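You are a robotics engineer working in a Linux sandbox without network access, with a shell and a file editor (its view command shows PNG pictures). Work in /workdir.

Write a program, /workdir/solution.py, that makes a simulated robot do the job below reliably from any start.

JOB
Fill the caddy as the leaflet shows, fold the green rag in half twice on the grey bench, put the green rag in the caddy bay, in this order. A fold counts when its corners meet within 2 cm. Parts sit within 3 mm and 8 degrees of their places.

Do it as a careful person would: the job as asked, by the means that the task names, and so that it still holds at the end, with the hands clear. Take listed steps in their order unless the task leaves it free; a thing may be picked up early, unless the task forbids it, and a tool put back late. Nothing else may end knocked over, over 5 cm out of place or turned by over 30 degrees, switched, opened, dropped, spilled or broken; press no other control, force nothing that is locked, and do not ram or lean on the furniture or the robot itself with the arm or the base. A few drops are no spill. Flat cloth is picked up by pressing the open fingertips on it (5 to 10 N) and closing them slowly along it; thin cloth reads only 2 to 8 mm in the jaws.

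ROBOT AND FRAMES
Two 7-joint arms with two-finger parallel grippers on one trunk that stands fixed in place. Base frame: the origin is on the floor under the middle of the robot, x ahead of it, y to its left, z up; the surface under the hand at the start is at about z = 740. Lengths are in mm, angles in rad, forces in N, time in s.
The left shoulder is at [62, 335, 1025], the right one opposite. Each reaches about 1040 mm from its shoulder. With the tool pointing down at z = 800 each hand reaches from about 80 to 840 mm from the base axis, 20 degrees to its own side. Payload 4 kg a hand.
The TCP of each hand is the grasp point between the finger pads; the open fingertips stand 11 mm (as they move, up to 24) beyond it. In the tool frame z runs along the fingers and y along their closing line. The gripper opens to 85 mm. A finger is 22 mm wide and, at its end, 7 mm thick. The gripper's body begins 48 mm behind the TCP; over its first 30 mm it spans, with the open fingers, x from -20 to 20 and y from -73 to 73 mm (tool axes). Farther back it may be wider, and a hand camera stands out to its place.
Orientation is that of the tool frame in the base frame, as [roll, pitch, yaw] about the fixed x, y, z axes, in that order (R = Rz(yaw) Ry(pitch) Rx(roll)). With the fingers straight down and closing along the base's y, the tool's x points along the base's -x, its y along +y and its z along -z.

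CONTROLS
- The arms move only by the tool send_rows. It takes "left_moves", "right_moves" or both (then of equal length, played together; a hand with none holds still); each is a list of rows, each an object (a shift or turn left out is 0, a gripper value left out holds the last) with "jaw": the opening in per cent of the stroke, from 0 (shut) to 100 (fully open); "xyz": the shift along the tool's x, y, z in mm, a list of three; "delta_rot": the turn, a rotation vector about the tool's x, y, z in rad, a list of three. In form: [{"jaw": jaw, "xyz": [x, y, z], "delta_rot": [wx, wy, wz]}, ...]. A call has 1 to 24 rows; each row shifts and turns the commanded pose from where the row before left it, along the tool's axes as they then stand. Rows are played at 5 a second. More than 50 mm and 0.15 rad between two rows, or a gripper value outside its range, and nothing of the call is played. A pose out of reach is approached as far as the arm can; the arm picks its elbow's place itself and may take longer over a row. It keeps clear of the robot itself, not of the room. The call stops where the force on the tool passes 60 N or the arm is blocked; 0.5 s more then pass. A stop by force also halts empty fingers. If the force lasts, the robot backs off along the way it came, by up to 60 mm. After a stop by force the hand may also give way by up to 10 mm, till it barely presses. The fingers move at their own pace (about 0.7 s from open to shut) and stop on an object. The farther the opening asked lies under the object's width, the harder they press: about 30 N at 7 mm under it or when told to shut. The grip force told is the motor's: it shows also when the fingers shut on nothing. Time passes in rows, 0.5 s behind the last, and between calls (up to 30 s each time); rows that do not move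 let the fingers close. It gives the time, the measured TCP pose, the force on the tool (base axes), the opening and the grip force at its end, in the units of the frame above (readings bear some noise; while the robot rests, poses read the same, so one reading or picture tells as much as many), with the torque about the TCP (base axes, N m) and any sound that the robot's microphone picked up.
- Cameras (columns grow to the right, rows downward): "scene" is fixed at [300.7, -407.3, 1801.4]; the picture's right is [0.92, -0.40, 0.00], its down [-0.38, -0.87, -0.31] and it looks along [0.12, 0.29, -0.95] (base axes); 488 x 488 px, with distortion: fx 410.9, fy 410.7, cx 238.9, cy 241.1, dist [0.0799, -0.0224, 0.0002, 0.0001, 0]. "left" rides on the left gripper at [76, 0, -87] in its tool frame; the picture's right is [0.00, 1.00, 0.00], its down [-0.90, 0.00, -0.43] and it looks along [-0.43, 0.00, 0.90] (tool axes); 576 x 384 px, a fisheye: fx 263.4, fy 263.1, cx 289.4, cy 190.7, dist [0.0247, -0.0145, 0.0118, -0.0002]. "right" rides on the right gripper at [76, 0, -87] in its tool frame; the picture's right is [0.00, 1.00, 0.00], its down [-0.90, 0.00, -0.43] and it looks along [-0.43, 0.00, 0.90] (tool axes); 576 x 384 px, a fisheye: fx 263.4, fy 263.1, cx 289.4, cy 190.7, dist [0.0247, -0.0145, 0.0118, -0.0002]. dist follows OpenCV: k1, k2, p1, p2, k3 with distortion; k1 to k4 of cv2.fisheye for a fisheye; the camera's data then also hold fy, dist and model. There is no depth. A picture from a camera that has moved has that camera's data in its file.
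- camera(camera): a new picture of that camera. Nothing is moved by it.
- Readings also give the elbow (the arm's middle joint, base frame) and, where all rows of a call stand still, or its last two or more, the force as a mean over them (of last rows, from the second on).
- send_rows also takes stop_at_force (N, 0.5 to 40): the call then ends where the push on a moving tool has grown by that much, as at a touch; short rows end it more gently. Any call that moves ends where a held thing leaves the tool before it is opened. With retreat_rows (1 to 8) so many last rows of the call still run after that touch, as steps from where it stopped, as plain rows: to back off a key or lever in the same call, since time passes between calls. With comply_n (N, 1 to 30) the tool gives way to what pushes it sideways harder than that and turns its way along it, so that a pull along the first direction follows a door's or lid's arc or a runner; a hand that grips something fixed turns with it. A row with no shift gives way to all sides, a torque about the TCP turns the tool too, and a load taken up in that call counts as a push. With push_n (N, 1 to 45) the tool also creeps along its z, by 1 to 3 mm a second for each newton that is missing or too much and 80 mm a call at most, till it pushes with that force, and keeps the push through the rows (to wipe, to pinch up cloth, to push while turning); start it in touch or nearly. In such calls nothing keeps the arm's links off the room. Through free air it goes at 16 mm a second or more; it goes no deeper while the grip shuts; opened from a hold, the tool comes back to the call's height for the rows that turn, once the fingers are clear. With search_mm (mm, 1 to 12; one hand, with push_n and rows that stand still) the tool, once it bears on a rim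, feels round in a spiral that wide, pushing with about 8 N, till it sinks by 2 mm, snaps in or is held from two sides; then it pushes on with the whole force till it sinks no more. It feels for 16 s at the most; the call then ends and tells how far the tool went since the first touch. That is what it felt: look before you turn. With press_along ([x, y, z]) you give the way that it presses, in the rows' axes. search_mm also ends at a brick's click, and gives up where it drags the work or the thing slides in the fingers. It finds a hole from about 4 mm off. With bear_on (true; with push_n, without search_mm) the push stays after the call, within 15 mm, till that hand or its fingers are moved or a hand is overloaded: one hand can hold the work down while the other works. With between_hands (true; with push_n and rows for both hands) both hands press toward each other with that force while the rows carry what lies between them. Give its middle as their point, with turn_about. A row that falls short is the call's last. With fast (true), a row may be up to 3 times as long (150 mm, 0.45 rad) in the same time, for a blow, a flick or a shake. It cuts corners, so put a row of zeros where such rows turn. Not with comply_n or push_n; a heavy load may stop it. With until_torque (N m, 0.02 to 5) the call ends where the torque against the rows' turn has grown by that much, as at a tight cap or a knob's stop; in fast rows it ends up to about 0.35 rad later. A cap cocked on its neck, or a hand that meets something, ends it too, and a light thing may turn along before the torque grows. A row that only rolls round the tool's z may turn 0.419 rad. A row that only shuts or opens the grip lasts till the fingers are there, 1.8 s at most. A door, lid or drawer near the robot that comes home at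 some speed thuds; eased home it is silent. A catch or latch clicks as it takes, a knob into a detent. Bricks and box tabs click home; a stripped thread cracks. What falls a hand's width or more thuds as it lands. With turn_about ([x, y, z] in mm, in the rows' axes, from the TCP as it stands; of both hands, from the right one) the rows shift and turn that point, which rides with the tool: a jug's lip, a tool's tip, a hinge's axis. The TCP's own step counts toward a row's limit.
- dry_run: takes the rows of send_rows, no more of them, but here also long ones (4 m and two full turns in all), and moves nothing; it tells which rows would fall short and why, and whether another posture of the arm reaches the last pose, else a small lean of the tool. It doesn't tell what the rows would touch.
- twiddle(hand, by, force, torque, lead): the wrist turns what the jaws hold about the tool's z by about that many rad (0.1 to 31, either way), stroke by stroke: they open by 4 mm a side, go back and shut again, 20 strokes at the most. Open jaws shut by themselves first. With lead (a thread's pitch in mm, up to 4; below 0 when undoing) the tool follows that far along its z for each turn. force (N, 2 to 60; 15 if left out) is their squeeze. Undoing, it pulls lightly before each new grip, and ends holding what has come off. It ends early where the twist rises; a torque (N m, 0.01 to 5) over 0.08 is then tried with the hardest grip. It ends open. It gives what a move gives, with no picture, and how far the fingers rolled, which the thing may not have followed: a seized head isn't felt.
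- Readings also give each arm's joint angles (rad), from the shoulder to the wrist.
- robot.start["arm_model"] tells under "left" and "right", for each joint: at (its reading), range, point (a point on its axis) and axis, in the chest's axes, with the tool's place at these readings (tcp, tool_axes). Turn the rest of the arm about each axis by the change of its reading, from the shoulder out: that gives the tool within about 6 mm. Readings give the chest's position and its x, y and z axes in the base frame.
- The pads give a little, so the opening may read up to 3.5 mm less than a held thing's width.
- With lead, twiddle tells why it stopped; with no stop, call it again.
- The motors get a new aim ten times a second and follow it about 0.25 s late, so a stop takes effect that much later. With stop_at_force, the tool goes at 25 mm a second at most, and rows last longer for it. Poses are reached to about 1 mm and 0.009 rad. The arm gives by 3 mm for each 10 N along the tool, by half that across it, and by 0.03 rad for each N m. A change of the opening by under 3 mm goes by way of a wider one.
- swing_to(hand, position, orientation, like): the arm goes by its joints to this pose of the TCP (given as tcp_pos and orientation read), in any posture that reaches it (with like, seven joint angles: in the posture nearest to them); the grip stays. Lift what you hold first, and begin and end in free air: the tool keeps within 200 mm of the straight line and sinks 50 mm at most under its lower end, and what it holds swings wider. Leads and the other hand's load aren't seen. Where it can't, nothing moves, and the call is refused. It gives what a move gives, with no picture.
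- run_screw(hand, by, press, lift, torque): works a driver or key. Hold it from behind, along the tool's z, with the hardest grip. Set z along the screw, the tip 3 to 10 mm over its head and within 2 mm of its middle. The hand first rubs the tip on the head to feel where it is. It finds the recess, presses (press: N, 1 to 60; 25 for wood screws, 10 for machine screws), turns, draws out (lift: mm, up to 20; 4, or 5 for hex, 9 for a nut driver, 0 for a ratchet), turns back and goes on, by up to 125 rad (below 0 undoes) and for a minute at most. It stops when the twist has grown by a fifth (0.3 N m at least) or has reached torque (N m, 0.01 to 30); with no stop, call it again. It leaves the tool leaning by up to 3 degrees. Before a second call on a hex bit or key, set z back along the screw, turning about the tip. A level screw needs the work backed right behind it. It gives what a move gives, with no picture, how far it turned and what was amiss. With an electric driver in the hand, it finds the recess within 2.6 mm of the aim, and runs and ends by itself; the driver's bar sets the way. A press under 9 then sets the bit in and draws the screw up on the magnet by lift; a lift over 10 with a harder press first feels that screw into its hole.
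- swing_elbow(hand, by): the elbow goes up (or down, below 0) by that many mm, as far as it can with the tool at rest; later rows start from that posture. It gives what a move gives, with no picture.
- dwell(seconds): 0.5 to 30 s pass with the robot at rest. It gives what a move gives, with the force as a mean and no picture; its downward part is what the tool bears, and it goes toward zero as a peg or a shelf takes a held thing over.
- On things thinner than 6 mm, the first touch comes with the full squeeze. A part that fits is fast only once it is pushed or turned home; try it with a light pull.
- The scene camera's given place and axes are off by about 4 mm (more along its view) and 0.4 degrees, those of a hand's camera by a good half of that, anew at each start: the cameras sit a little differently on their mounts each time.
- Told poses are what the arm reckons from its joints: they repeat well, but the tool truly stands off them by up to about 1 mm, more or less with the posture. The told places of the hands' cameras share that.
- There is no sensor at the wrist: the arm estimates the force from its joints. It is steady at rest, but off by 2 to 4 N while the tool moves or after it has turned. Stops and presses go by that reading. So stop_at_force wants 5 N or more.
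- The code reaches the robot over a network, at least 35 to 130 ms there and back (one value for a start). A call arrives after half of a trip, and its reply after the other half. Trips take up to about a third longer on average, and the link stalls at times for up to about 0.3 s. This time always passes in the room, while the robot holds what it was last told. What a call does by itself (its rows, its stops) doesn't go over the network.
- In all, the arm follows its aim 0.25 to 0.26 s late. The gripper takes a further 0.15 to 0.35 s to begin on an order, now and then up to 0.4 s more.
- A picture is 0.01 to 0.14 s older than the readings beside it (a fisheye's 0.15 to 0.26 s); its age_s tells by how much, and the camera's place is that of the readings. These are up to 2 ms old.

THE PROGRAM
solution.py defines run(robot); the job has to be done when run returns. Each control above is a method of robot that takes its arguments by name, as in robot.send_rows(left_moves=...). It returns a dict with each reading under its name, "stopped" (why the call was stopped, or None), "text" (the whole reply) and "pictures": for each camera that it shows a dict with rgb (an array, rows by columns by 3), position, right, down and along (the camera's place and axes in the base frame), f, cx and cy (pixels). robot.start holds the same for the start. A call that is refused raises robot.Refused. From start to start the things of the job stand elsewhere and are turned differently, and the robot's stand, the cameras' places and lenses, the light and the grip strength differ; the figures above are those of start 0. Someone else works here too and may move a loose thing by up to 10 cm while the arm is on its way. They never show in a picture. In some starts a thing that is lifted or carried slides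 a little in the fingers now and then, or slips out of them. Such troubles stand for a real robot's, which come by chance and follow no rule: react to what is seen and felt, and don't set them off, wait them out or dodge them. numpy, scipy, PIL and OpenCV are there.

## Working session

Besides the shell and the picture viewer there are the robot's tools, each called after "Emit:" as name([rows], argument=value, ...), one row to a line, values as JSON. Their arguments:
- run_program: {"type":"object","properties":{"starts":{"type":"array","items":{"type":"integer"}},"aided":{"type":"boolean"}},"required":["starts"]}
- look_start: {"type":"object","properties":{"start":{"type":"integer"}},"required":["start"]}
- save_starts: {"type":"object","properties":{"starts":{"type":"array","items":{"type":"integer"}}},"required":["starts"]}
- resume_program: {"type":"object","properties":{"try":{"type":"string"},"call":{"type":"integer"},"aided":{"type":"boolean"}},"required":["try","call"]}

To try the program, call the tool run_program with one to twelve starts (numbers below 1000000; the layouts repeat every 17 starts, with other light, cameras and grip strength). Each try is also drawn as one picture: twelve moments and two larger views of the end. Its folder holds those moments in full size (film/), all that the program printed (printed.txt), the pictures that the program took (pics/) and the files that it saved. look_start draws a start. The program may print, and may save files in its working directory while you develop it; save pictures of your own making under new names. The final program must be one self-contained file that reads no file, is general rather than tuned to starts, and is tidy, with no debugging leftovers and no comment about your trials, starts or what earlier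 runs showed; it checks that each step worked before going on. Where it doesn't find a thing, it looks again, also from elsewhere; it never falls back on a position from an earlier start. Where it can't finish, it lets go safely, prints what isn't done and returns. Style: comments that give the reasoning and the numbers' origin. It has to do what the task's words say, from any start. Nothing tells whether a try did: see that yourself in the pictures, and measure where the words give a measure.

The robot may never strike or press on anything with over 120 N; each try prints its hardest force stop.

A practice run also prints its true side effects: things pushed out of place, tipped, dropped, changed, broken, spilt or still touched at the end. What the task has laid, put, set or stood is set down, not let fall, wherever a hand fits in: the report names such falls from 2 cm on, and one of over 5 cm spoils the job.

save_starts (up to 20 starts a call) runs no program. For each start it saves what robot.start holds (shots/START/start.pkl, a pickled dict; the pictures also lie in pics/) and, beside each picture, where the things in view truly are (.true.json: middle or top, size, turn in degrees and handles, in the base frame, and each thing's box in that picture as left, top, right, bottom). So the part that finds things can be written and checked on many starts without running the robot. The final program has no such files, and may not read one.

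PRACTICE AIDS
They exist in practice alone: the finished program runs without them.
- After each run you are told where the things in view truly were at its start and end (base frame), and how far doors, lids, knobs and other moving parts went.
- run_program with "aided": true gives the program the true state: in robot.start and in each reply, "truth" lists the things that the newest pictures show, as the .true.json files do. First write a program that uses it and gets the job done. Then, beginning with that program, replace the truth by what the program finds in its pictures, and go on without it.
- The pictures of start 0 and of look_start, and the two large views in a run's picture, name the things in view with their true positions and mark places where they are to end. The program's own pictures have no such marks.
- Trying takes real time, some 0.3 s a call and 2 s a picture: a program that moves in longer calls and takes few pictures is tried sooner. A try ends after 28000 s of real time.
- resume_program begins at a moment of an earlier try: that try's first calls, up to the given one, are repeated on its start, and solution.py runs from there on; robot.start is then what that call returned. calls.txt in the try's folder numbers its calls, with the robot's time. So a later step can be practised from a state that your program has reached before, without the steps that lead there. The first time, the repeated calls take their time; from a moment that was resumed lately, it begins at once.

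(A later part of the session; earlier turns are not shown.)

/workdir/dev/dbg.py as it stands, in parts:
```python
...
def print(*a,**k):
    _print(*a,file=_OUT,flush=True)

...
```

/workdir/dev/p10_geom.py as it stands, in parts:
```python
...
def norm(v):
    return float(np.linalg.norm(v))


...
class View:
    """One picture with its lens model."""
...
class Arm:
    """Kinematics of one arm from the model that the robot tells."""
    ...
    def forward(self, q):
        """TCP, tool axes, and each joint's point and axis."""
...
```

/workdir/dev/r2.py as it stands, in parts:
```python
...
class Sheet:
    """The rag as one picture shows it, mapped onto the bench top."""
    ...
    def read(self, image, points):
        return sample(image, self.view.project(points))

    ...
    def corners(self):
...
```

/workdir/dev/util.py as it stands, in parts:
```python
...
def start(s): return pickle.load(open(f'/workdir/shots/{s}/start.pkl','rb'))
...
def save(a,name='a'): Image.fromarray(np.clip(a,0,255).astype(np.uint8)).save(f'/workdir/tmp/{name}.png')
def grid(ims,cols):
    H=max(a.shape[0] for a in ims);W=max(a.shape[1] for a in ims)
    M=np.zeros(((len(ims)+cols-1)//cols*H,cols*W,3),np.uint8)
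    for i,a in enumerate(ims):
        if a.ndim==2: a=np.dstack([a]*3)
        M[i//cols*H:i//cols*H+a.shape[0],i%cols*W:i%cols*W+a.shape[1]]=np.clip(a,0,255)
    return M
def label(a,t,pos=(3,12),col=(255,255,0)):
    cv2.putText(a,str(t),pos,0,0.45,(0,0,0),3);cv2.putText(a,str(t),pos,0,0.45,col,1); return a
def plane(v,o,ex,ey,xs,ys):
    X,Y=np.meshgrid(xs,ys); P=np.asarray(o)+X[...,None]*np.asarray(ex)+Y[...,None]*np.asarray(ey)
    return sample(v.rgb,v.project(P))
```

```bash
cd /workdir; cat > dev/sum.py <<'E'
import sys,re,glob
for d in sorted(glob.glob(f'/workdir/runs/{sys.argv[1]}_start*'),key=lambda d:int(d.split('start')[-1])):
    if len(sys.argv)>2 and d.split('start')[-1] not in sys.argv[2:]: continue
    out=[]
    for l in open(d+'/out.txt'):
        l=l.strip()
        m=re.search(r'PINCH (\w)\w+ lean (\S+) still (\w)\w+ w (\S+) (\S+) corner (\d) (\[.*?\])',l)
        if m: out.append(f"{m[1].upper()}(l{m[2]},{m[3]},w{m[4]}>{m[5]},c{m[6]}{re.sub(r'[.][0-9]*| (?= )','',m[7])})"); continue
        m=re.search(r'stretched (\d+) (\w)',l)
        if m: out.append(f'span{m[1]}{m[2]}\n   '); continue
        m=re.search(r'plan \((?:np.float64\()?([-\d]+)',l)
        if m: out.append(f'plan{m[1]}'); continue
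        if any(k in l for k in('STOP','TROUBLE','UNEASY','POSTURE','SPREAD','[call')): out.append('!'+re.sub(r'stopped in |; the commanded.*|approached as far as the arm can|\(1 is at the shoulder\)|np.float64|array','',l)[:130])
    print(d.split('/')[-1],' '.join(out))
E
python3 dev/sum.py 014; cat > dev/tops.py <<'E'
import sys; sys.path.insert(0,'/workdir/dev')
from util import *
exec(open('/workdir/dev/p20_motion.py').read()); exec(open('/workdir/dev/r2.py').read())
rows=[]
for d in sorted(glob.glob(f'/workdir/runs/{sys.argv[1]}_start*'),key=lambda d:int(d.split('start')[-1])):
    row=[]
    for f in sorted(glob.glob(d+'/v*.pkl')):
        if any(k in f for k in('start.','far','mid','near','tail')): continue
        p,t=pickle.load(open(f,'rb')); v=View(p)
        try: s=Sheet(v); cs=s.corners()
        except Trouble: continue
        k=2.3
        im=plane(v,s.middle,[0,-1,0],[-1,0,0],np.arange(-230,230,k),np.arange(-180,180,k)).copy()
        px=lambda p:(int((230-(p[1]-s.middle[1]))/k),int((180-(p[0]-s.middle[0]))/k))
        for c in cs: cv2.circle(im,px(c.p),5,(255,0,0))
        th={x['name']:x for x in t or []}
        if 'green rag' in th:
            for i,c in enumerate(th['green rag']['own_corners']): label(im,i,px(c))
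        row.append(label(im,d.split('start')[-1]+' '+f.split('/')[-1][:-4]))
    if row: rows.append(row)
n=max(map(len,rows))
save(grid([r[i] if i<len(r) else np.zeros((5,5,3)) for r in rows for i in range(n)],n*(2 if n<=4 else 1)),'m')
E
python3 dev/tops.py 014
```

```text
014_start0 L(l0.00,F,w0.8>0.8,c3[16 18 24]) plan175 L(l0.00,T,w2.5>2.5,c1[-10 -73 4]) R(l0.00,T,w2.5>2.5,c2[-22 16 3]) span136T
    !UNEASY right (-0.32, ([639., 253., 950.]), ([ 0.3, -0.3,  0. ]), (-0.0)) L(l0.00,F,w6.1>3.2,c1[-50 10 -1]) R(l0.20,F,w0.0>0.0,c3[-28 6 19]) !UNEASY right (-0.13, ([485., 298., 919.]), ([ 0.1, -0.2,  0. ]), (0.65)) !UNEASY right (-1.0, ([485., 298., 942.]), ([ 0.1, -0.2,  0. ]), (0.65)) L(l0.00,F,w3.6>3.2,c1[ 15 -22 9]) !UNEASY right (-0.09, ([479., 252., 895.]), ([ 0., -0.,  0.]), (0.9)) R(l0.05,F,w2.5>2.5,c3[-21 -11 18 ]) !UNEASY right (-0.1, ([479., 252., 898.]), ([ 0., -0.,  0.]), (0.9)) span302T
    !UNEASY right (-1.0, ([642., 176., 909.]), ([ 0.1, -0.1,  0. ]), (1.57)) !UNEASY right (-1.0, ([642., 176., 912.]), ([ 0.1, -0.2,  0. ]), (1.57)) ![call 72] ['right hand out of reach, : row 1 (row 1: joint 4 at its end ; short by 22.0 mm and 0.0 rad)'] L(l0.00,F,w12.3>12.0,c1[ 34 -26 22]) !UNEASY right (-0.18, ([616., 181., 935.]), ([ 0.1, -0.1,  0. ]), (1.5)) R(l0.10,F,w2.5>2.5,c3[-25 -15 -25 ]) !UNEASY right (-0.07, ([526., 230., 899.]), ([ 0.1, -0. ,  0. ]), (1.09)) span284T
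    !UNEASY right (-0.06, ([641., 185., 908.]), ([ 0.2, -0.2,  0. ]), (1.57)) !UNEASY right (-1.0, ([641., 185., 950.]), ([ 0.2, -0.2,  0. ]), (1.57))
014_start1 L(l0.00,F,w4.8>4.8,c2[-6 2 5]) R(l0.45,F,w5.2>2.8,c0[-55 -7 -0]) span214T
    !UNEASY right (-0.21, ([685., 216., 950.]), ([ 0.3, -0.3,  0. ]), (1.57)) plan146 L(l0.00,F,w2.8>2.4,c3[-14 -16 8]) R(l0.50,F,w7.2>3.2,c1[-19 8 2]) span209T
    !UNEASY right (-0.22, ([686., 219., 950.]), ([ 0.3, -0.3,  0. ]), (0.01)) L(l0.00,F,w6.4>3.2,c3[ 19 -18 2]) !UNEASY right (-0.25, ([555., 215., 895.]), ([ 0.1, -0.1,  0. ]), (0.72)) R(l0.10,F,w2.4>2.4,c1[-36 4 8]) !UNEASY right (-0.21, ([556., 215., 896.]), ([ 0.1, -0.1,  0. ]), (0.72)) !UNEASY right (-0.06, ([542., 213., 913.]), ([ 0.1, -0.1,  0. ]), (0.8)) span323T
    !UNEASY right (-0.21, ([688., 162., 950.]), ([ 0.2, -0.3,  0. ]), (1.57)) plan49 L(l0.00,F,w3.2>2.8,c2[-14 -14 9]) !UNEASY right (-0.17, ([644., 212., 897.]), ([ 0.1, -0.3,  0. ]), (0.22)) R(l0.35,F,w6.4>1.2,c1[-10 -0 4]) !UNEASY right (-0.18, ([643., 212., 901.]), ([ 0.1, -0.3,  0. ]), (0.22)) !UNEASY right (-1.0, ([643., 212., 918.]), ([ 0.1, -0.3,  0. ]), (0.22)) L(l0.00,F,w3.2>3.2,c3[ 17 -17 4]) !UNEASY right (-0.26, ([512., 252., 895.]), ([ 0.1, -0.1,  0. ]), (0.86)) R(l0.10,F,w0.0>0.0,c1[-7 -5 20 ]) !UNEASY right (-1.0, ([511., 254., 915.]), ([ 0.1, -0.1,  0. ]), (0.86)) !UNEASY right (-1.0, ([511., 254., 918.]), ([ 0.1, -0.1,  0. ]), (0.86)) ![call 102] ['right hand out of reach, : row 1 (row 1: joint 4 at its end ; short by 12.0 mm and 0.0 rad)'] ![call 103] ['left hand out of reach, : row 8 (row 8: the arm would meet the other arm; short by 17.0 mm and 0.0 rad)']
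014_start2 L(l0.00,F,w1.6>1.6,c3[16 8 21 ]) !UNEASY right (-0.06, ([470., 398., 897.]), ([ 0.3, -0.4,  0. ]), (0.61)) R(l0.50,F,w2.3>2.3,c0[ 5 0 10]) span271F
    !UNEASY right (-0.28, ([686., 244., 950.]), ([ 0.3, -0.4,  0. ]), (1.57)) plan166 L(l0.00,T,w4.4>2.3,c0[-20 -0 3]) R(l0.50,T,w2.3>2.3,c1[-14 25 -33 ]) span135T
    !UNEASY right (-0.17, ([684., 307., 950.]), ([ 0.5, -0.5,  0. ]), (-0.0)) plan51 L(l0.00,T,w2.8>2.8,c3[-17 -16 10]) R(l0.55,T,w3.7>3.7,c1[-17 9 -18]) span139T
    !UNEASY right (-0.15, ([687., 300., 950.]), ([ 0.5, -0.5,  0. ]), (-0.01)) L(l0.00,F,w2.3>2.3,c3[ 40 -14 -8]) !UNEASY right (-0.12, ([457., 352., 897.]), ([ 0.2, -0.2,  0. ]), (0.72)) R(l0.30,F,w5.3>2.3,c1[-23 -12 -23]) !UNEASY right (-0.13, ([458., 353., 889.]), ([ 0.2, -0.2,  0. ]), (0.71)) span302F
    !UNEASY right (-0.11, ([687., 227., 906.]), ([ 0.3, -0.3,  0. ]), (1.57)) !UNEASY right (-1.0, ([686., 227., 939.]), ([ 0.3, -0.3,  0. ]), (1.57)) plan164 L(l0.00,T,w0.0>0.0,c0[-11 -37 -0])
014_start3 L(l0.00,F,w6.4>3.2,c3[-5 9 23]) ![call 12] ['right hand out of reach, : row 10 (row 10: the arm would meet the other arm; short by 19.0 mm and 0.035 rad)'] ![call 14] ['right hand out of reach, : row 2 (row 2: the arm would meet the other arm; short by 34.0 mm and 0.052 rad)'] R(l0.00,F,w0.0>0.0,c1[ 96 7 245]) L(l0.00,F,w3.2>3.2,c3[-12 -6 6 ]) ![call 32] ['right hand out of reach, : row 3 (row 3: the arm would meet the other arm; short by 38.0 mm and 0.017 rad)'] !POSTURE right [ 0.5  1.2 -1.6  0.9  1.2  1.8 -0.7] !POSTURE right [ 0.5  1.1 -1.5  0.9  1.2  1.8 -0.6] R(l0.00,F,w0.0>0.0,c1[ 63 9 193]) !POSTURE right [ 0.7  1.  -1.4  0.4  1.1  2.1 -0.3] !POSTURE right [-0.6  0.7 -1.6  1.5  0.7  1.6 -0.4] plan179 L(l0.00,T,w2.8>2.8,c3[ 46 -21 9]) !UNEASY right (-0.09, ([446., 254., 894.]), ([-0.,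 -0.,  0.]), (-1.06)) ![call 45] ['right hand out of reach, : row 13 (row 13: the arm would meet the other arm; short by 21.0 mm and 0.07 rad)'] ![call 46] ["right hand out of reach, : row 5 (row 5: the arm would meet the robot's body; short by 1.0 mm and 0.0 rad)"] R(l0.00,T,w30.0>0.0,c1[ 21 -2 138]) !UNEASY right (-1.0, ([ 452.,  198., 1050.]), ([-0., -0.,  0.]), (-0.87)) !POSTURE right [ 0.9  1.1 -1.4  0.   1.3  2.  -1.8] !UNEASY right (-1.0, ([ 451.,  197., 1050.]), ([ 0., -0.,  0.]), (-0.87)) !POSTURE right [-0.5  1.  -2.   1.5  1.   1.9 -0.7] plan128 L(l0.00,T,w6.4>6.0,c3[ 26 -14 13]) !UNEASY right (-0.28, ([440., 267., 894.]), ([-0.,  0.,  0.]), (-1.08)) ![call 58] ['right hand out of reach, : row 13 (row 13: the arm would meet the other arm; short by 14.0 mm and 0.035 rad)'] ![call 59] ["right hand out of reach, : row 6 (row 6: the arm would meet the robot's body; short by 3.0 mm and 0.0 rad)"] ![call 60] ['right hand out of reach, : row 1 (row 1: the arm would meet the other arm; short by 12.0 mm and 0.0 rad)'] !POSTURE right [ 0.7  1.3 -1.4  0.6  1.3  1.7 -2.2] R(l0.00,T,w24.4>0.0,c1[ 41 1 126]) !UNEASY right (-1.0, ([ 445.,  218., 1021.]), ([-0., -0.,  0.]), (-0.92)) ![call 63] ['right hand out of reach, : row 3 (row 3: joint 4 at its end ; short by 12.0 mm and 0.0 rad)'] !POSTURE right [ 1.   1.1 -1.3  0.   1.3  2.  -1.9] !UNEASY right (-1.0, ([ 445.,  216., 1026.]), ([ 0., -0.,  0.]), (-0.92)) !POSTURE right [-0.5  1.  -2.   1.5  1.   1.9 -0.7] plan49 L(l0.00,T,w7.2>3.6,c3[ 36 -11 14]) !UNEASY right (-0.09, ([440., 258., 894.]), ([-0.,  0.,  0.]), (-1.03)) ![call 71] ['right hand out of reach, : row 14 (row 14: the arm would meet the other arm; short by 20.0 mm and 0.052 rad)'] ![call 72] ["right hand out of reach, : row 5 (row 5: the arm would meet the robot's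 body; short by 1.0 mm and 0.0 rad)"] ![call 73] ['right hand out of reach, : row 1 (row 1: the arm would meet the other arm; short by 11.0 mm and 0.0 rad)'] !POSTURE right [ 0.8  1.3 -1.3  0.5  1.2  1.7 -2.2] R(l0.00,T,w30.0>0.0,c1[ 66 15 118]) !UNEASY right (-1.0, ([443., 242., 963.]), ([-0.,  0.,  0.]), (-0.97)) ![call 76] ['right hand out of reach, : row 2 (row 2: joint 4 at its end ; short by 9.0 mm and 0.0 rad)'] !UNEASY right (-1.0, ([443., 241., 978.]), ([0., 0., 0.]), (-0.97)) !POSTURE right [-0.5  1.  -2.   1.5  1.   1.9 -0.8]
014_start5 L(l0.00,F,w4.4>4.1,c3[25 21 5]) ![call 15] ['right hand out of reach, : row 11 (row 11: the arm would meet the other arm; short by 32.0 mm and 0.052 rad)'] ![call 17] ['right hand out of reach, : row 2 (row 2: the arm would meet the other arm; short by 39.0 mm and 0.035 rad)'] ![call 19] ['right hand out of reach, : row 2 (row 2: the arm would meet the other arm; short by 8.0 mm and 0.0 rad)'] R(l0.00,F,w0.0>0.0,c1[ 87 -53 240]) !POSTURE right [ 1.2  0.4  1.3  1.6 -0.4  1.5  0.7] L(l0.00,F,w1.4>1.4,c3[12 38 21]) !POSTURE right [ 1.2  0.4  1.3  1.6 -0.4  1.5  0.7] L(l0.00,F,w1.4>0.7,c3[-4 25 20]) !POSTURE right [ 1.2  0.4  1.3  1.6 -0.4  1.5  0.7] L(l0.00,F,w3.1>2.7,c3[ 1 7 25]) ![call 51] ['right hand out of reach, : row 9 (row 9: the arm would meet the other arm; short by 11.0 mm and 0.017 rad)'] ![call 53] ['right hand out of reach, : row 2 (row 2: the arm would meet the other arm; short by 37.0 mm and 0.0 rad)'] R(l0.00,F,w0.0>0.0,c1[ 11 18 245]) L(l0.00,F,w3.1>3.1,c3[4 7 6]) R(l0.00,F,w2.4>2.4,c1[-36 -17 14]) span289T
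    !UNEASY right (-0.11, ([644.,  81., 910.]), ([ 0., -0.,  0.]), (1.57)) !UNEASY right (-1.0, ([644.,  82., 940.]), ([ 0., -0.,  0.]), (1.57))
014_start6 L(l0.00,F,w0.8>0.8,c3[15 27 19]) L(l0.00,F,w1.6>1.6,c3[ -3 -25 16]) !UNEASY right (-0.1, ([460., 299., 896.]), ([ 0.1, -0.1,  0. ]), (0.8)) ![call 25] ['right hand out of reach, : row 3 (row 3: the arm would meet the other arm; short by 15.0 mm and 0.017 rad)'] R(l0.15,F,w0.0>0.0,c1[-19 -44 168]) !UNEASY right (-1.0, ([ 455.,  239., 1015.]), ([ 0.1, -0.1,  0. ]), (0.81)) ![call 30] ['right hand out of reach, : row 3 (row 3: joint 4 at its end ; short by 32.0 mm and 0.0 rad)'] !UNEASY right (-1.0, ([ 453.,  238., 1034.]), ([ 0.1, -0.1,  0. ]), (0.81)) L(l0.00,F,w4.3>2.9,c3[-20 -15 18]) ![call 43] ['right hand out of reach, : row 3 (row 3: the arm would meet the other arm; short by 22.0 mm and 0.035 rad)'] R(l0.30,F,w0.0>0.0,c1[-20 -63 174]) !UNEASY right (-1.0, ([ 453.,  252., 1034.]), ([ 0.1, -0.1,  0. ]), (0.78)) ![call 48] ['right hand out of reach, : row 3 (row 3: joint 4 at its end ; short by 18.0 mm and 0.0 rad)'] !UNEASY right (-1.0, ([ 452.,  251., 1050.]), ([ 0.1, -0.1,  0. ]), (0.78)) L(l0.00,F,w4.0>2.9,c3[ 7 -9 16]) ![call 61] ['right hand out of reach, : row 5 (row 5: the arm would meet the other arm; short by 29.0 mm and 0.052 rad)'] R(l0.30,F,w0.0>0.0,c1[-50 -12 107]) !UNEASY right (-1.0, ([479., 302., 978.]), ([ 0.2, -0.2,  0. ]), (0.66)) ![call 66] ['right hand out of reach, : row 3 (row 3: joint 4 at its end ; short by 12.0 mm and 0.0 rad)'] !UNEASY right (-1.0, ([479., 301., 999.]), ([ 0.2, -0.2,  0. ]), (0.66)) !POSTURE right [-0.3  0.7 -1.4  1.4  0.6  1.6 -0.6] L(l0.00,F,w4.3>4.0,c3[30 -5 14]) !UNEASY right (-0.13, ([511., 325., 897.]), ([ 0.2, -0.2,  0. ]), (0.96)) R(l0.30,F,w5.5>3.1,c0[-21 -1 -26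]) !UNEASY right (-0.13, ([511., 324., 897.]), ([ 0.2, -0.2,  0. ]), (0.96)) span200T
    !UNEASY right (-0.23, ([688., 192., 950.]), ([ 0.3, -0.3,  0. ]), (1.57)) !POSTURE right [-0.3  0.6 -1.3  1.4  0.6  1.5 -0.5]
014_start7 ![call 7] STOP row 2 (left hand): the held thing left the tool L(l0.00,F,w0.0>0.0,c3[-36 18 22 ]) L(l0.00,F,w3.2>3.2,c3[-28 5 19]) ![call 22] ['right hand out of reach, : row 9 (row 9: the arm would meet the other arm; short by 27.0 mm and 0.017 rad)'] ![call 24] ['right hand out of reach, : row 2 (row 2: the arm would meet the other arm; short by 19.0 mm and 0.0 rad)'] !POSTURE right [ 0.6  1.1 -1.5  0.9  1.1  1.8 -0.7] !POSTURE right [ 0.5  1.1 -1.4  0.9  1.1  1.7 -0.7] R(l0.00,F,w0.0>0.0,c1[ -1 -5 190]) !POSTURE right [ 0.7  1.  -1.4  0.5  1.2  2.  -0.5] !POSTURE right [-0.4  0.8 -1.6  1.5  0.8  1.7 -0.6] plan109 L(l0.00,T,w6.5>2.7,c2[11 36 4]) ![call 37] STOP row 15 (right hand): the force on the tool passed its limit at 60 N (the readings are from after the stop) R(l0.00,T,w0.0>0.0,c1[-24 53 31]) ![call 43] ['right hand out of reach, : row 1 (row 1: the arm would meet the other arm; short by 20.0 mm and 0.0 rad)'] ![call 44] ['left hand out of reach, : row 1 (row 1: the arm would meet the other arm; short by 8.0 mm and 0.052 rad)'] plan119 ![call 46] ['left hand out of reach, : row 5 (row 5: the arm would meet the other arm; short by 39.0 mm and 0.0 rad)'] ![call 47] ["left hand out of reach, : row 7 (row 7: the arm would meet the robot's body; short by 2.0 mm and 0.0 rad)"] !POSTURE left [-0.7  1.2 -1.5  1.8  1.2  1.4  0. ] L(l0.00,T,w17.6>0.0,c2[25 35 58]) !POSTURE left [-0.7  1.2 -1.8  1.7  1.2  1.7  0. ] !POSTURE right [-0.3  0.7 -1.5  1.4  0.8  1.8 -0.6] !POSTURE left [-0.6  0.7 -1.7  1.4  0.7  1.8 -0.8] plan116 !POSTURE left [-0.7  1.4 -1.5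  1.8  1.4  1.4 -0. ] !POSTURE left [-0.7  1.3 -1.5  1.8  1.4  1.4 -0.1] L(l0.00,T,w3.2>3.2,c2[15 53 7]) R(l0.00,T,w0.0>0.0,c2[ 20 -48 28]) !POSTURE left [-0.7  1.2 -1.7  1.7  1.1  1.6  0. ] !POSTURE right [-0.3  0.7 -1.5  1.4  0.7  1.7 -0.6] !POSTURE left [-0.7  0.7 -1.6  1.4  0.7  1.8 -0.8]
014_start8 L(l0.00,F,w7.7>3.1,c3[28 -2 18]) R(l0.00,F,w5.9>2.1,c1[-35 -7 -31]) span294T
    !UNEASY right (-0.32, ([690., 122., 950.]), ([ 0.1, -0.2,  0. ]), (1.57)) plan155 L(l0.00,T,w6.3>2.4,c0[-15 -0 8]) !UNEASY right (-0.23, ([680., 156., 896.]), ([ 0.2, -0.2,  0. ]), (0.72)) R(l0.25,T,w6.3>5.6,c1[-26 23 -3]) !UNEASY right (-0.16, ([669., 169., 878.]), ([ 0.2, -0.2,  0. ]), (0.71)) span142T
    !UNEASY right (-0.16, ([689., 192., 950.]), ([ 0.3, -0.3,  0. ]), (-0.0)) plan130 L(l0.00,T,w5.6>0.7,c0[-7 -0 0]) plan113 L(l0.00,T,w12.2>12.2,c0[-29 -26 5 ]) !UNEASY right (-0.25, ([542., 322., 768.]), ([0.6, 0.2, 0. ]), (-1.18)) R(l0.60,T,w2.8>2.8,c2[ 8 -4 3]) !UNEASY right (-1.0, ([542., 319., 779.]), ([0.6, 0.2, 0. ]), (-1.18)) ![call 66] ['right hand out of reach, : row 3 (row 3: joint 4 at its end ; short by 13.0 mm and 0.0 rad)'] ![66 t=153.9 r=290] TROUBLE left cannot reach [ 425.   352.2 1060. ]
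014_start9 L(l0.00,F,w7.9>2.0,c3[ 0 -11 21]) !UNEASY right (-0.23, ([528., 217., 895.]), ([ 0., -0.,  0.]), (0.58)) ![call 19] ['right hand out of reach, : row 4 (row 4: the arm would meet the other arm; short by 20.0 mm and 0.035 rad)'] R(l0.05,F,w0.0>0.0,c0[ -5 13 162]) !UNEASY right (-1.0, ([ 485.,  201., 1010.]), ([ 0., -0.,  0.]), (0.67)) ![call 24] ['right hand out of reach, : row 3 (row 3: joint 4 at its end ; short by 33.0 mm and 0.0 rad)'] !UNEASY right (-1.0, ([ 484.,  199., 1026.]), ([ 0., -0.,  0.]), (0.67)) !POSTURE right [-0.5  0.7 -1.6  1.5  0.7  1.6 -0.6] L(l0.00,F,w7.3>3.3,c3[-46 -10 -24]) ![call 37] ['right hand out of reach, : row 4 (row 4: the arm would meet the other arm; short by 33.0 mm and 0.017 rad)'] R(l0.05,F,w0.0>0.0,c0[ -1 -23 144]) !UNEASY right (-0.34, ([ 448.,  207., 1042.]), ([ 0., -0.,  0.]), (0.76)) !UNEASY right (-1.0, ([ 448.,  207., 1042.]), ([ 0., -0.,  0.]), (0.76)) !POSTURE right [-0.4  0.7 -1.5  1.5  0.7  1.6 -0.5] L(l0.00,F,w6.3>4.0,c3[-39 -4 -3]) !UNEASY right (-0.08, ([493., 238., 895.]), ([ 0., -0.,  0.]), (0.83)) ![call 55] ['right hand out of reach, : row 5 (row 5: the arm would meet the other arm; short by 29.0 mm and 0.017 rad)'] R(l0.05,F,w0.0>0.0,c0[-28 20 108 ]) !UNEASY right (-1.0, ([476., 224., 982.]), ([ 0., -0.,  0.]), (0.83)) ![call 60] ['right hand out of reach, : row 3 (row 3: joint 4 at its end ; short by 33.0 mm and 0.0 rad)'] !UNEASY right (-1.0, ([ 474.,  223., 1000.]), ([ 0., -0.,  0.]), (0.83)) !POSTURE right [-0.4  0.6 -1.4  1.5  0.6  1.6 -0.5] L(l0.00,F,w7.3>3.6,c3[ 17 -33 18]) !UNEASY right (-0.24, ([511., 251., 895.]), ([ 0.1, -0.1,  0. ]), (0.63)) R(l0.10,F,w4.3>4.3,c0[-39 -2 -23]) !UNEASY right (-0.33, ([510., 252., 900.]), ([ 0.1, -0.1,  0. ]), (0.63)) !UNEASY right (-0.14, ([497., 244., 919.]), ([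 0.1, -0.1,  0. ]), (0.72)) span177T
    !UNEASY right (-0.18, ([641., 163., 908.]), ([ 0.1, -0.1,  0. ]), (1.57)) !UNEASY right (-1.0, ([640., 162., 934.]), ([ 0.1, -0.2,  0. ]), (1.57)) !POSTURE right [-0.4  0.6 -1.4  1.5  0.6  1.5 -0.4] plan209 L(l0.00,T,w2.3>2.3,c2[22 23 4]) !UNEASY right (-0.13, ([554., 186., 895.]), ([ 0., -0.,  0.]), (0.18)) R(l0.05,T,w2.3>2.3,c1[-25 2 -6]) !UNEASY right (-1.0, ([553., 203., 878.]), ([ 0., -0.,  0.]), (0.18)) !UNEASY right (-0.17, ([536., 202., 899.]), ([ 0., -0.,  0.]), (0.16)) span133T
    !UNEASY right (-0.09, ([640., 184., 909.]), ([ 0.2, -0.2,  0. ]), (0.0)) !UNEASY right (-1.0, ([640., 183., 945.]), ([ 0.2, -0.2,  0. ]), (0.0)) !POSTURE right [-0.4  0.6 -1.4  1.5  0.6  1.5 -0.4]
014_start10 
014_start13 L(l0.00,F,w2.8>2.8,c3[-2 0 2 ]) ![call 14] ['right hand out of reach, : row 12 (row 12: the arm would meet the other arm; short by 29.0 mm and 0.052 rad)'] !UNEASY right (-0.09, ([543., 223., 895.]), ([ 0.1, -0.1,  0. ]), (0.93)) ![call 18] STOP row 2 (right hand): the held thing left the tool R(l0.10,F,w0.0>0.0,c1[-52 3 1]) !UNEASY right (-0.12, ([542., 223., 902.]), ([ 0.1, -0.1,  0. ]), (0.93)) !UNEASY right (-1.0, ([543., 223., 931.]), ([ 0.1, -0.1,  0. ]), (0.93)) ![call 22] ['right hand out of reach, : row 2 (row 2: joint 4 at its end ; short by 13.0 mm and 0.0 rad)'] ![call 23] STOP row 5 (right hand): the force on the tool passed its limit at 60 N (the readings are from after the stop) (hand on  plan64 ![call 25] STOP row 14 (right hand): the arm was blocked (hand on the other arm) ![call 25] ['left hand out of reach, : row 13 (row 13: the arm would meet the other arm; short by 18.0 mm and 0.0 rad)'] L(l0.00,F,w0.0>0.0,c2[-16 28 23]) !UNEASY right (-1.0, ([526., 207., 842.]), ([-0.,  0.,  0.]), (0.94)) ![call 31] ['right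 hand out of reach, : row 1 (row 1: joint 4 at its end ; short by 20.0 mm and 0.0 rad)'] ![call 34] ['left hand out of reach, : row 2 (row 2: the arm would meet the other arm; short by 11.0 mm and 0.035 rad)'] L(l0.00,F,w0.0>0.0,c0[-14 26 344]) !UNEASY right (-1.0, ([525., 205., 860.]), ([-0.,  0.,  0.]), (0.94)) ![call 40] ['right hand out of reach, : row 1 (row 1: joint 4 at its end ; short by 12.0 mm and 0.0 rad)'] ![call 43] ['left hand out of reach, : row 2 (row 2: the arm would meet the other arm; short by 16.0 mm and 0.052 rad)'] L(l0.00,F,w0.0>0.0,c0[-12 27 344]) !UNEASY left (-0.06, ([ 466.,  302., 1256.]), ([0., 0., 0.]), (0.07)) !UNEASY right (-1.0, ([523., 204., 879.]), ([-0.,  0.,  0.]), (0.94)) ![call 49] ['right hand out of reach, : row 1 (row 1: joint 4 at its end ; short by 20.0 mm and 0.0 rad)'] ![call 52] ['left hand out of reach, : row 2 (row 2: the arm would meet the other arm; short by 4.0 mm and 0.017 rad)'] L(l0.00,F,w0.0>0.0,c0[-17 24 341]) ![call 57] STOP row 1 (left hand): the arm was blocked (arm near the other arm) !UNEASY right (-1.0, ([522., 202., 897.]), ([-0.,  0.,  0.]), (0.94)) ![call 58] ['right hand out of reach, : row 1 (row 1: joint 4 at its end ; short by 11.0 mm and 0.0 rad)']
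014_start15 L(l0.00,F,w5.6>2.7,c2[ 7 0 -11]) !UNEASY right (-0.32, ([570., 187., 895.]), ([ 0., -0.,  0.]), (0.46)) R(l0.05,F,w2.4>2.4,c1[-33 -12 24]) !UNEASY right (-1.0, ([571., 188., 902.]), ([ 0., -0.,  0.]), (0.46)) !UNEASY right (-0.11, ([556., 182., 920.]), ([ 0., -0.,  0.]), (0.57)) span309T
    !UNEASY right (-0.27, ([692.,  60., 950.]), ([ 0.1, -0.1,  0. ]), (1.57)) plan237 L(l0.00,T,w2.4>2.4,c2[-16 -16 8]) !UNEASY right (-0.26, ([687.,  97., 896.]), ([ 0.1, -0.1,  0. ]), (0.66)) R(l0.15,T,w2.4>2.4,c1[-25 30 10]) !UNEASY right (-0.18, ([672., 117., 889.]), ([ 0.1, -0.1,  0. ]), (0.66)) span171T
    !UNEASY right (-0.11, ([690., 129., 909.]), ([ 0.1, -0.2,  0. ]), (0.0)) !UNEASY right (-1.0, ([690., 129., 945.]), ([ 0.1, -0.2,  0. ]), (0.0)) plan997 L(l0.00,T,w3.6>2.4,c3[ -7 -18 6]) R(l0.00,T,w1.5>1.5,c0[-29 22 12]) L(l0.00,F,w5.6>3.2,c2[-4 -0 0]) R(l0.00,F,w2.0>2.0,c0[-44 -6 5]) !POSTURE right [ 0.5  0.9 -1.4  0.8  0.9  1.9  0.2] span302T
    !POSTURE right [ 0.4  0.8 -1.4  1.   0.9  1.8  0.2] !UNEASY right (-0.33, ([693.,  66., 950.]), ([ 0.1, -0.1,  0. ]), (1.57)) !POSTURE right [-0.6  0.6 -1.4  1.5  0.6  1.6 -0.4] plan17 L(l0.00,T,w2.4>2.4,c3[ -8 -18 7 ]) R(l0.15,T,w0.9>0.9,c0[-38 63 -2]) !UNEASY right (-0.13, ([668., 109., 909.]), ([ 0.1, -0.1,  0. ]), (0.54)) !UNEASY right (-1.0, ([667., 109., 939.]), ([ 0.1, -0.1,  0. ]), (0.54))
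```

View /workdir/tmp/m.png

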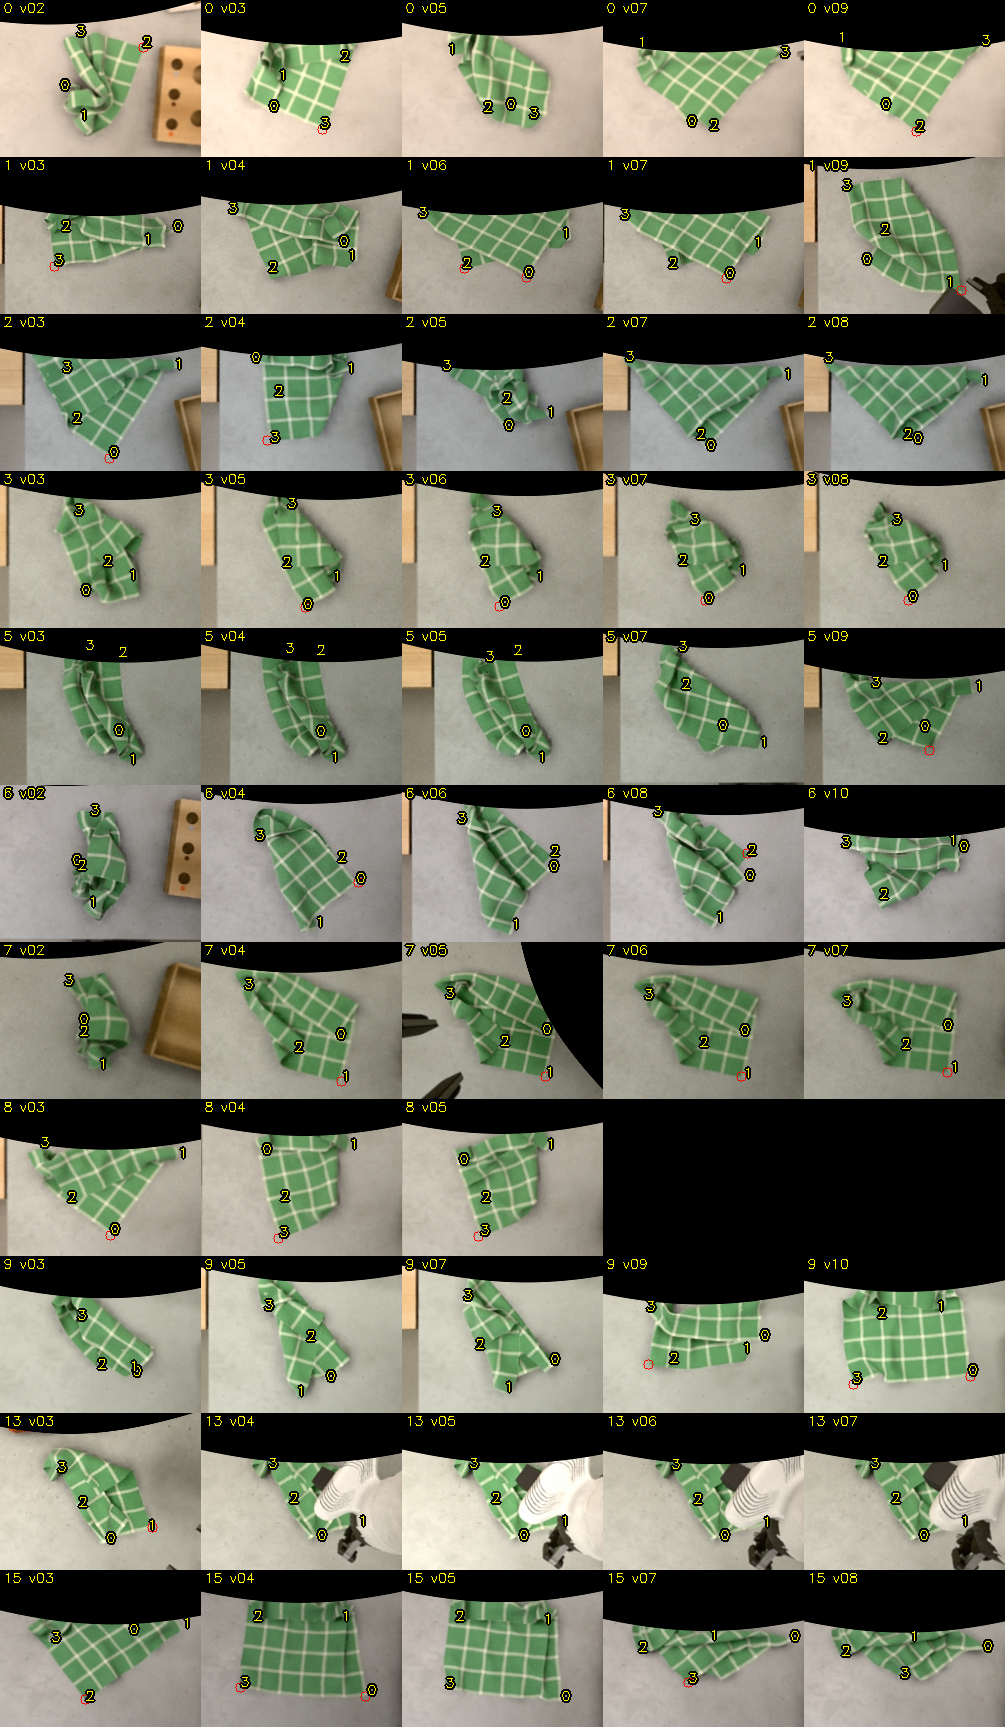

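```bash
cd /workdir && python3 - <<'E'
import sys; sys.path.insert(0,'dev')
from util import *
np.set_printoptions(precision=0,suppress=True,linewidth=200)
res=[];ok=[]
for d in glob.glob('runs/014_start*'):
    s=start(int(d.split('start')[-1]))
    A={h:Arm(s['arm_model'][h],np.array(s['chest position']),s['chest axes']) for h in('left','right')}
    for l in open(d+'/log.jsonl'):
        r=json.loads(l)
        if r['control']!='send_rows': continue
        pts={}
        for h in A:
            p,R,P,_=A[h].forward(np.array(r[h+'_joint angles']))
            k=[P[1],P[3],P[5],p-150*R[:,2],p+10*R[:,2]]
            pts[h]=np.vstack([np.linspace(k[i],k[i+1],20) for i in range(4)])
        D=np.linalg.norm(pts['left'][:,None]-pts['right'][None],axis=2); i,j=np.unravel_index(D.argmin(),D.shape)
        t=' '.join(str(v) for k,v in r.items() if k!='truth')+' '.join(r.keys())
        (res if 'other arm' in t else ok).append((round(D.min()),round(float(i/20),1),round(float(j/20),1),'H' if 'hand on the other' in t else '',d[-2:],r['n']))
print(sorted(res)); print(sorted(ok)[:25])
E
```

```text
[(90, 1.7, 2.2, '', 't7', 46), (100, 1.5, 2.0, '', 't3', 73), (103, 1.5, 2.0, '', 't3', 71), (104, 1.7, 1.9, '', 't7', 43), (104, 4.0, 3.1, '', 't1', 103), (105, 1.4, 1.9, '', 't3', 60), (108, 1.4, 2.0, '', 't3', 58), (110, 1.4, 1.9, '', 't3', 45), (111, 0.9, 2.4, '', 't5', 15), (112, 0.9, 2.4, '', 't5', 17), (113, 0.9, 2.4, '', 't5', 19), (113, 3.5, 1.9, '', '13', 43), (114, 0.9, 2.0, '', 't6', 61), (114, 4.0, 2.4, '', '13', 34), (114, 4.0, 2.5, '', '13', 57), (115, 0.9, 2.2, '', 't7', 24), (115, 1.7, 1.9, '', 't7', 44), (115, 4.0, 2.6, '', '13', 52), (117, 0.9, 2.3, '', 't3', 14), (117, 1.1, 2.1, '', 't3', 32), (118, 0.9, 2.2, '', 't5', 51), (118, 0.9, 2.3, '', 't3', 12), (119, 0.9,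 2.2, '', 't5', 53), (120, 0.9, 2.2, '', 't6', 43), (120, 0.9, 2.3, '', 't7', 22), (121, 0.9, 2.2, '', '13', 14), (123, 0.9, 2.2, '', 't6', 25), (123, 1.7, 1.9, 'H', '13', 25), (124, 1.1, 1.9, '', 't9', 37), (124, 1.2, 1.9, '', 't9', 55), (128, 1.2, 2.0, '', 't9', 19), (134, 4.0, 3.6, 'H', '13', 23)]
[(79, 0.7, 2.2, '', 't2', 18), (94, 1.8, 1.9, '', 't7', 40), (95, 1.9, 2.6, '', 't7', 48), (95, 1.9, 2.6, '', 't7', 49), (95, 1.9, 2.6, '', 't7', 50), (95, 1.9, 2.7, '', 't7', 47), (98, 1.8, 1.9, '', 't7', 39), (100, 1.5, 2.0, '', 't3', 72), (100, 1.5, 2.0, '', 't3', 74), (100, 3.6, 4.0, '', 't7', 51), (101, 1.5, 2.0, '', 't3', 75), (105, 1.4, 1.9, '', 't3', 59), (105, 1.4, 1.9, '', 't3', 61), (105, 1.4, 1.9, '', 't3', 62), (106, 0.8, 2.2, '', 't2', 80), (106, 1.4, 2.0, '', 't3', 47), (106, 1.7, 1.9, '', 't7', 42), (107, 0.6, 1.9, '', 't2', 16), (107, 0.6, 1.9, '', 't2', 17), (107, 1.4, 1.9, '', 't3', 46), (107, 1.4, 2.0, '', 't3', 48), (107, 1.4, 2.0, '', 't3', 49), (107, 3.9, 4.0, '', 't7', 61), (108, 1.6, 2.2, '', 't3', 76), (108, 3.9, 4.0, '', 't7', 62)]
```

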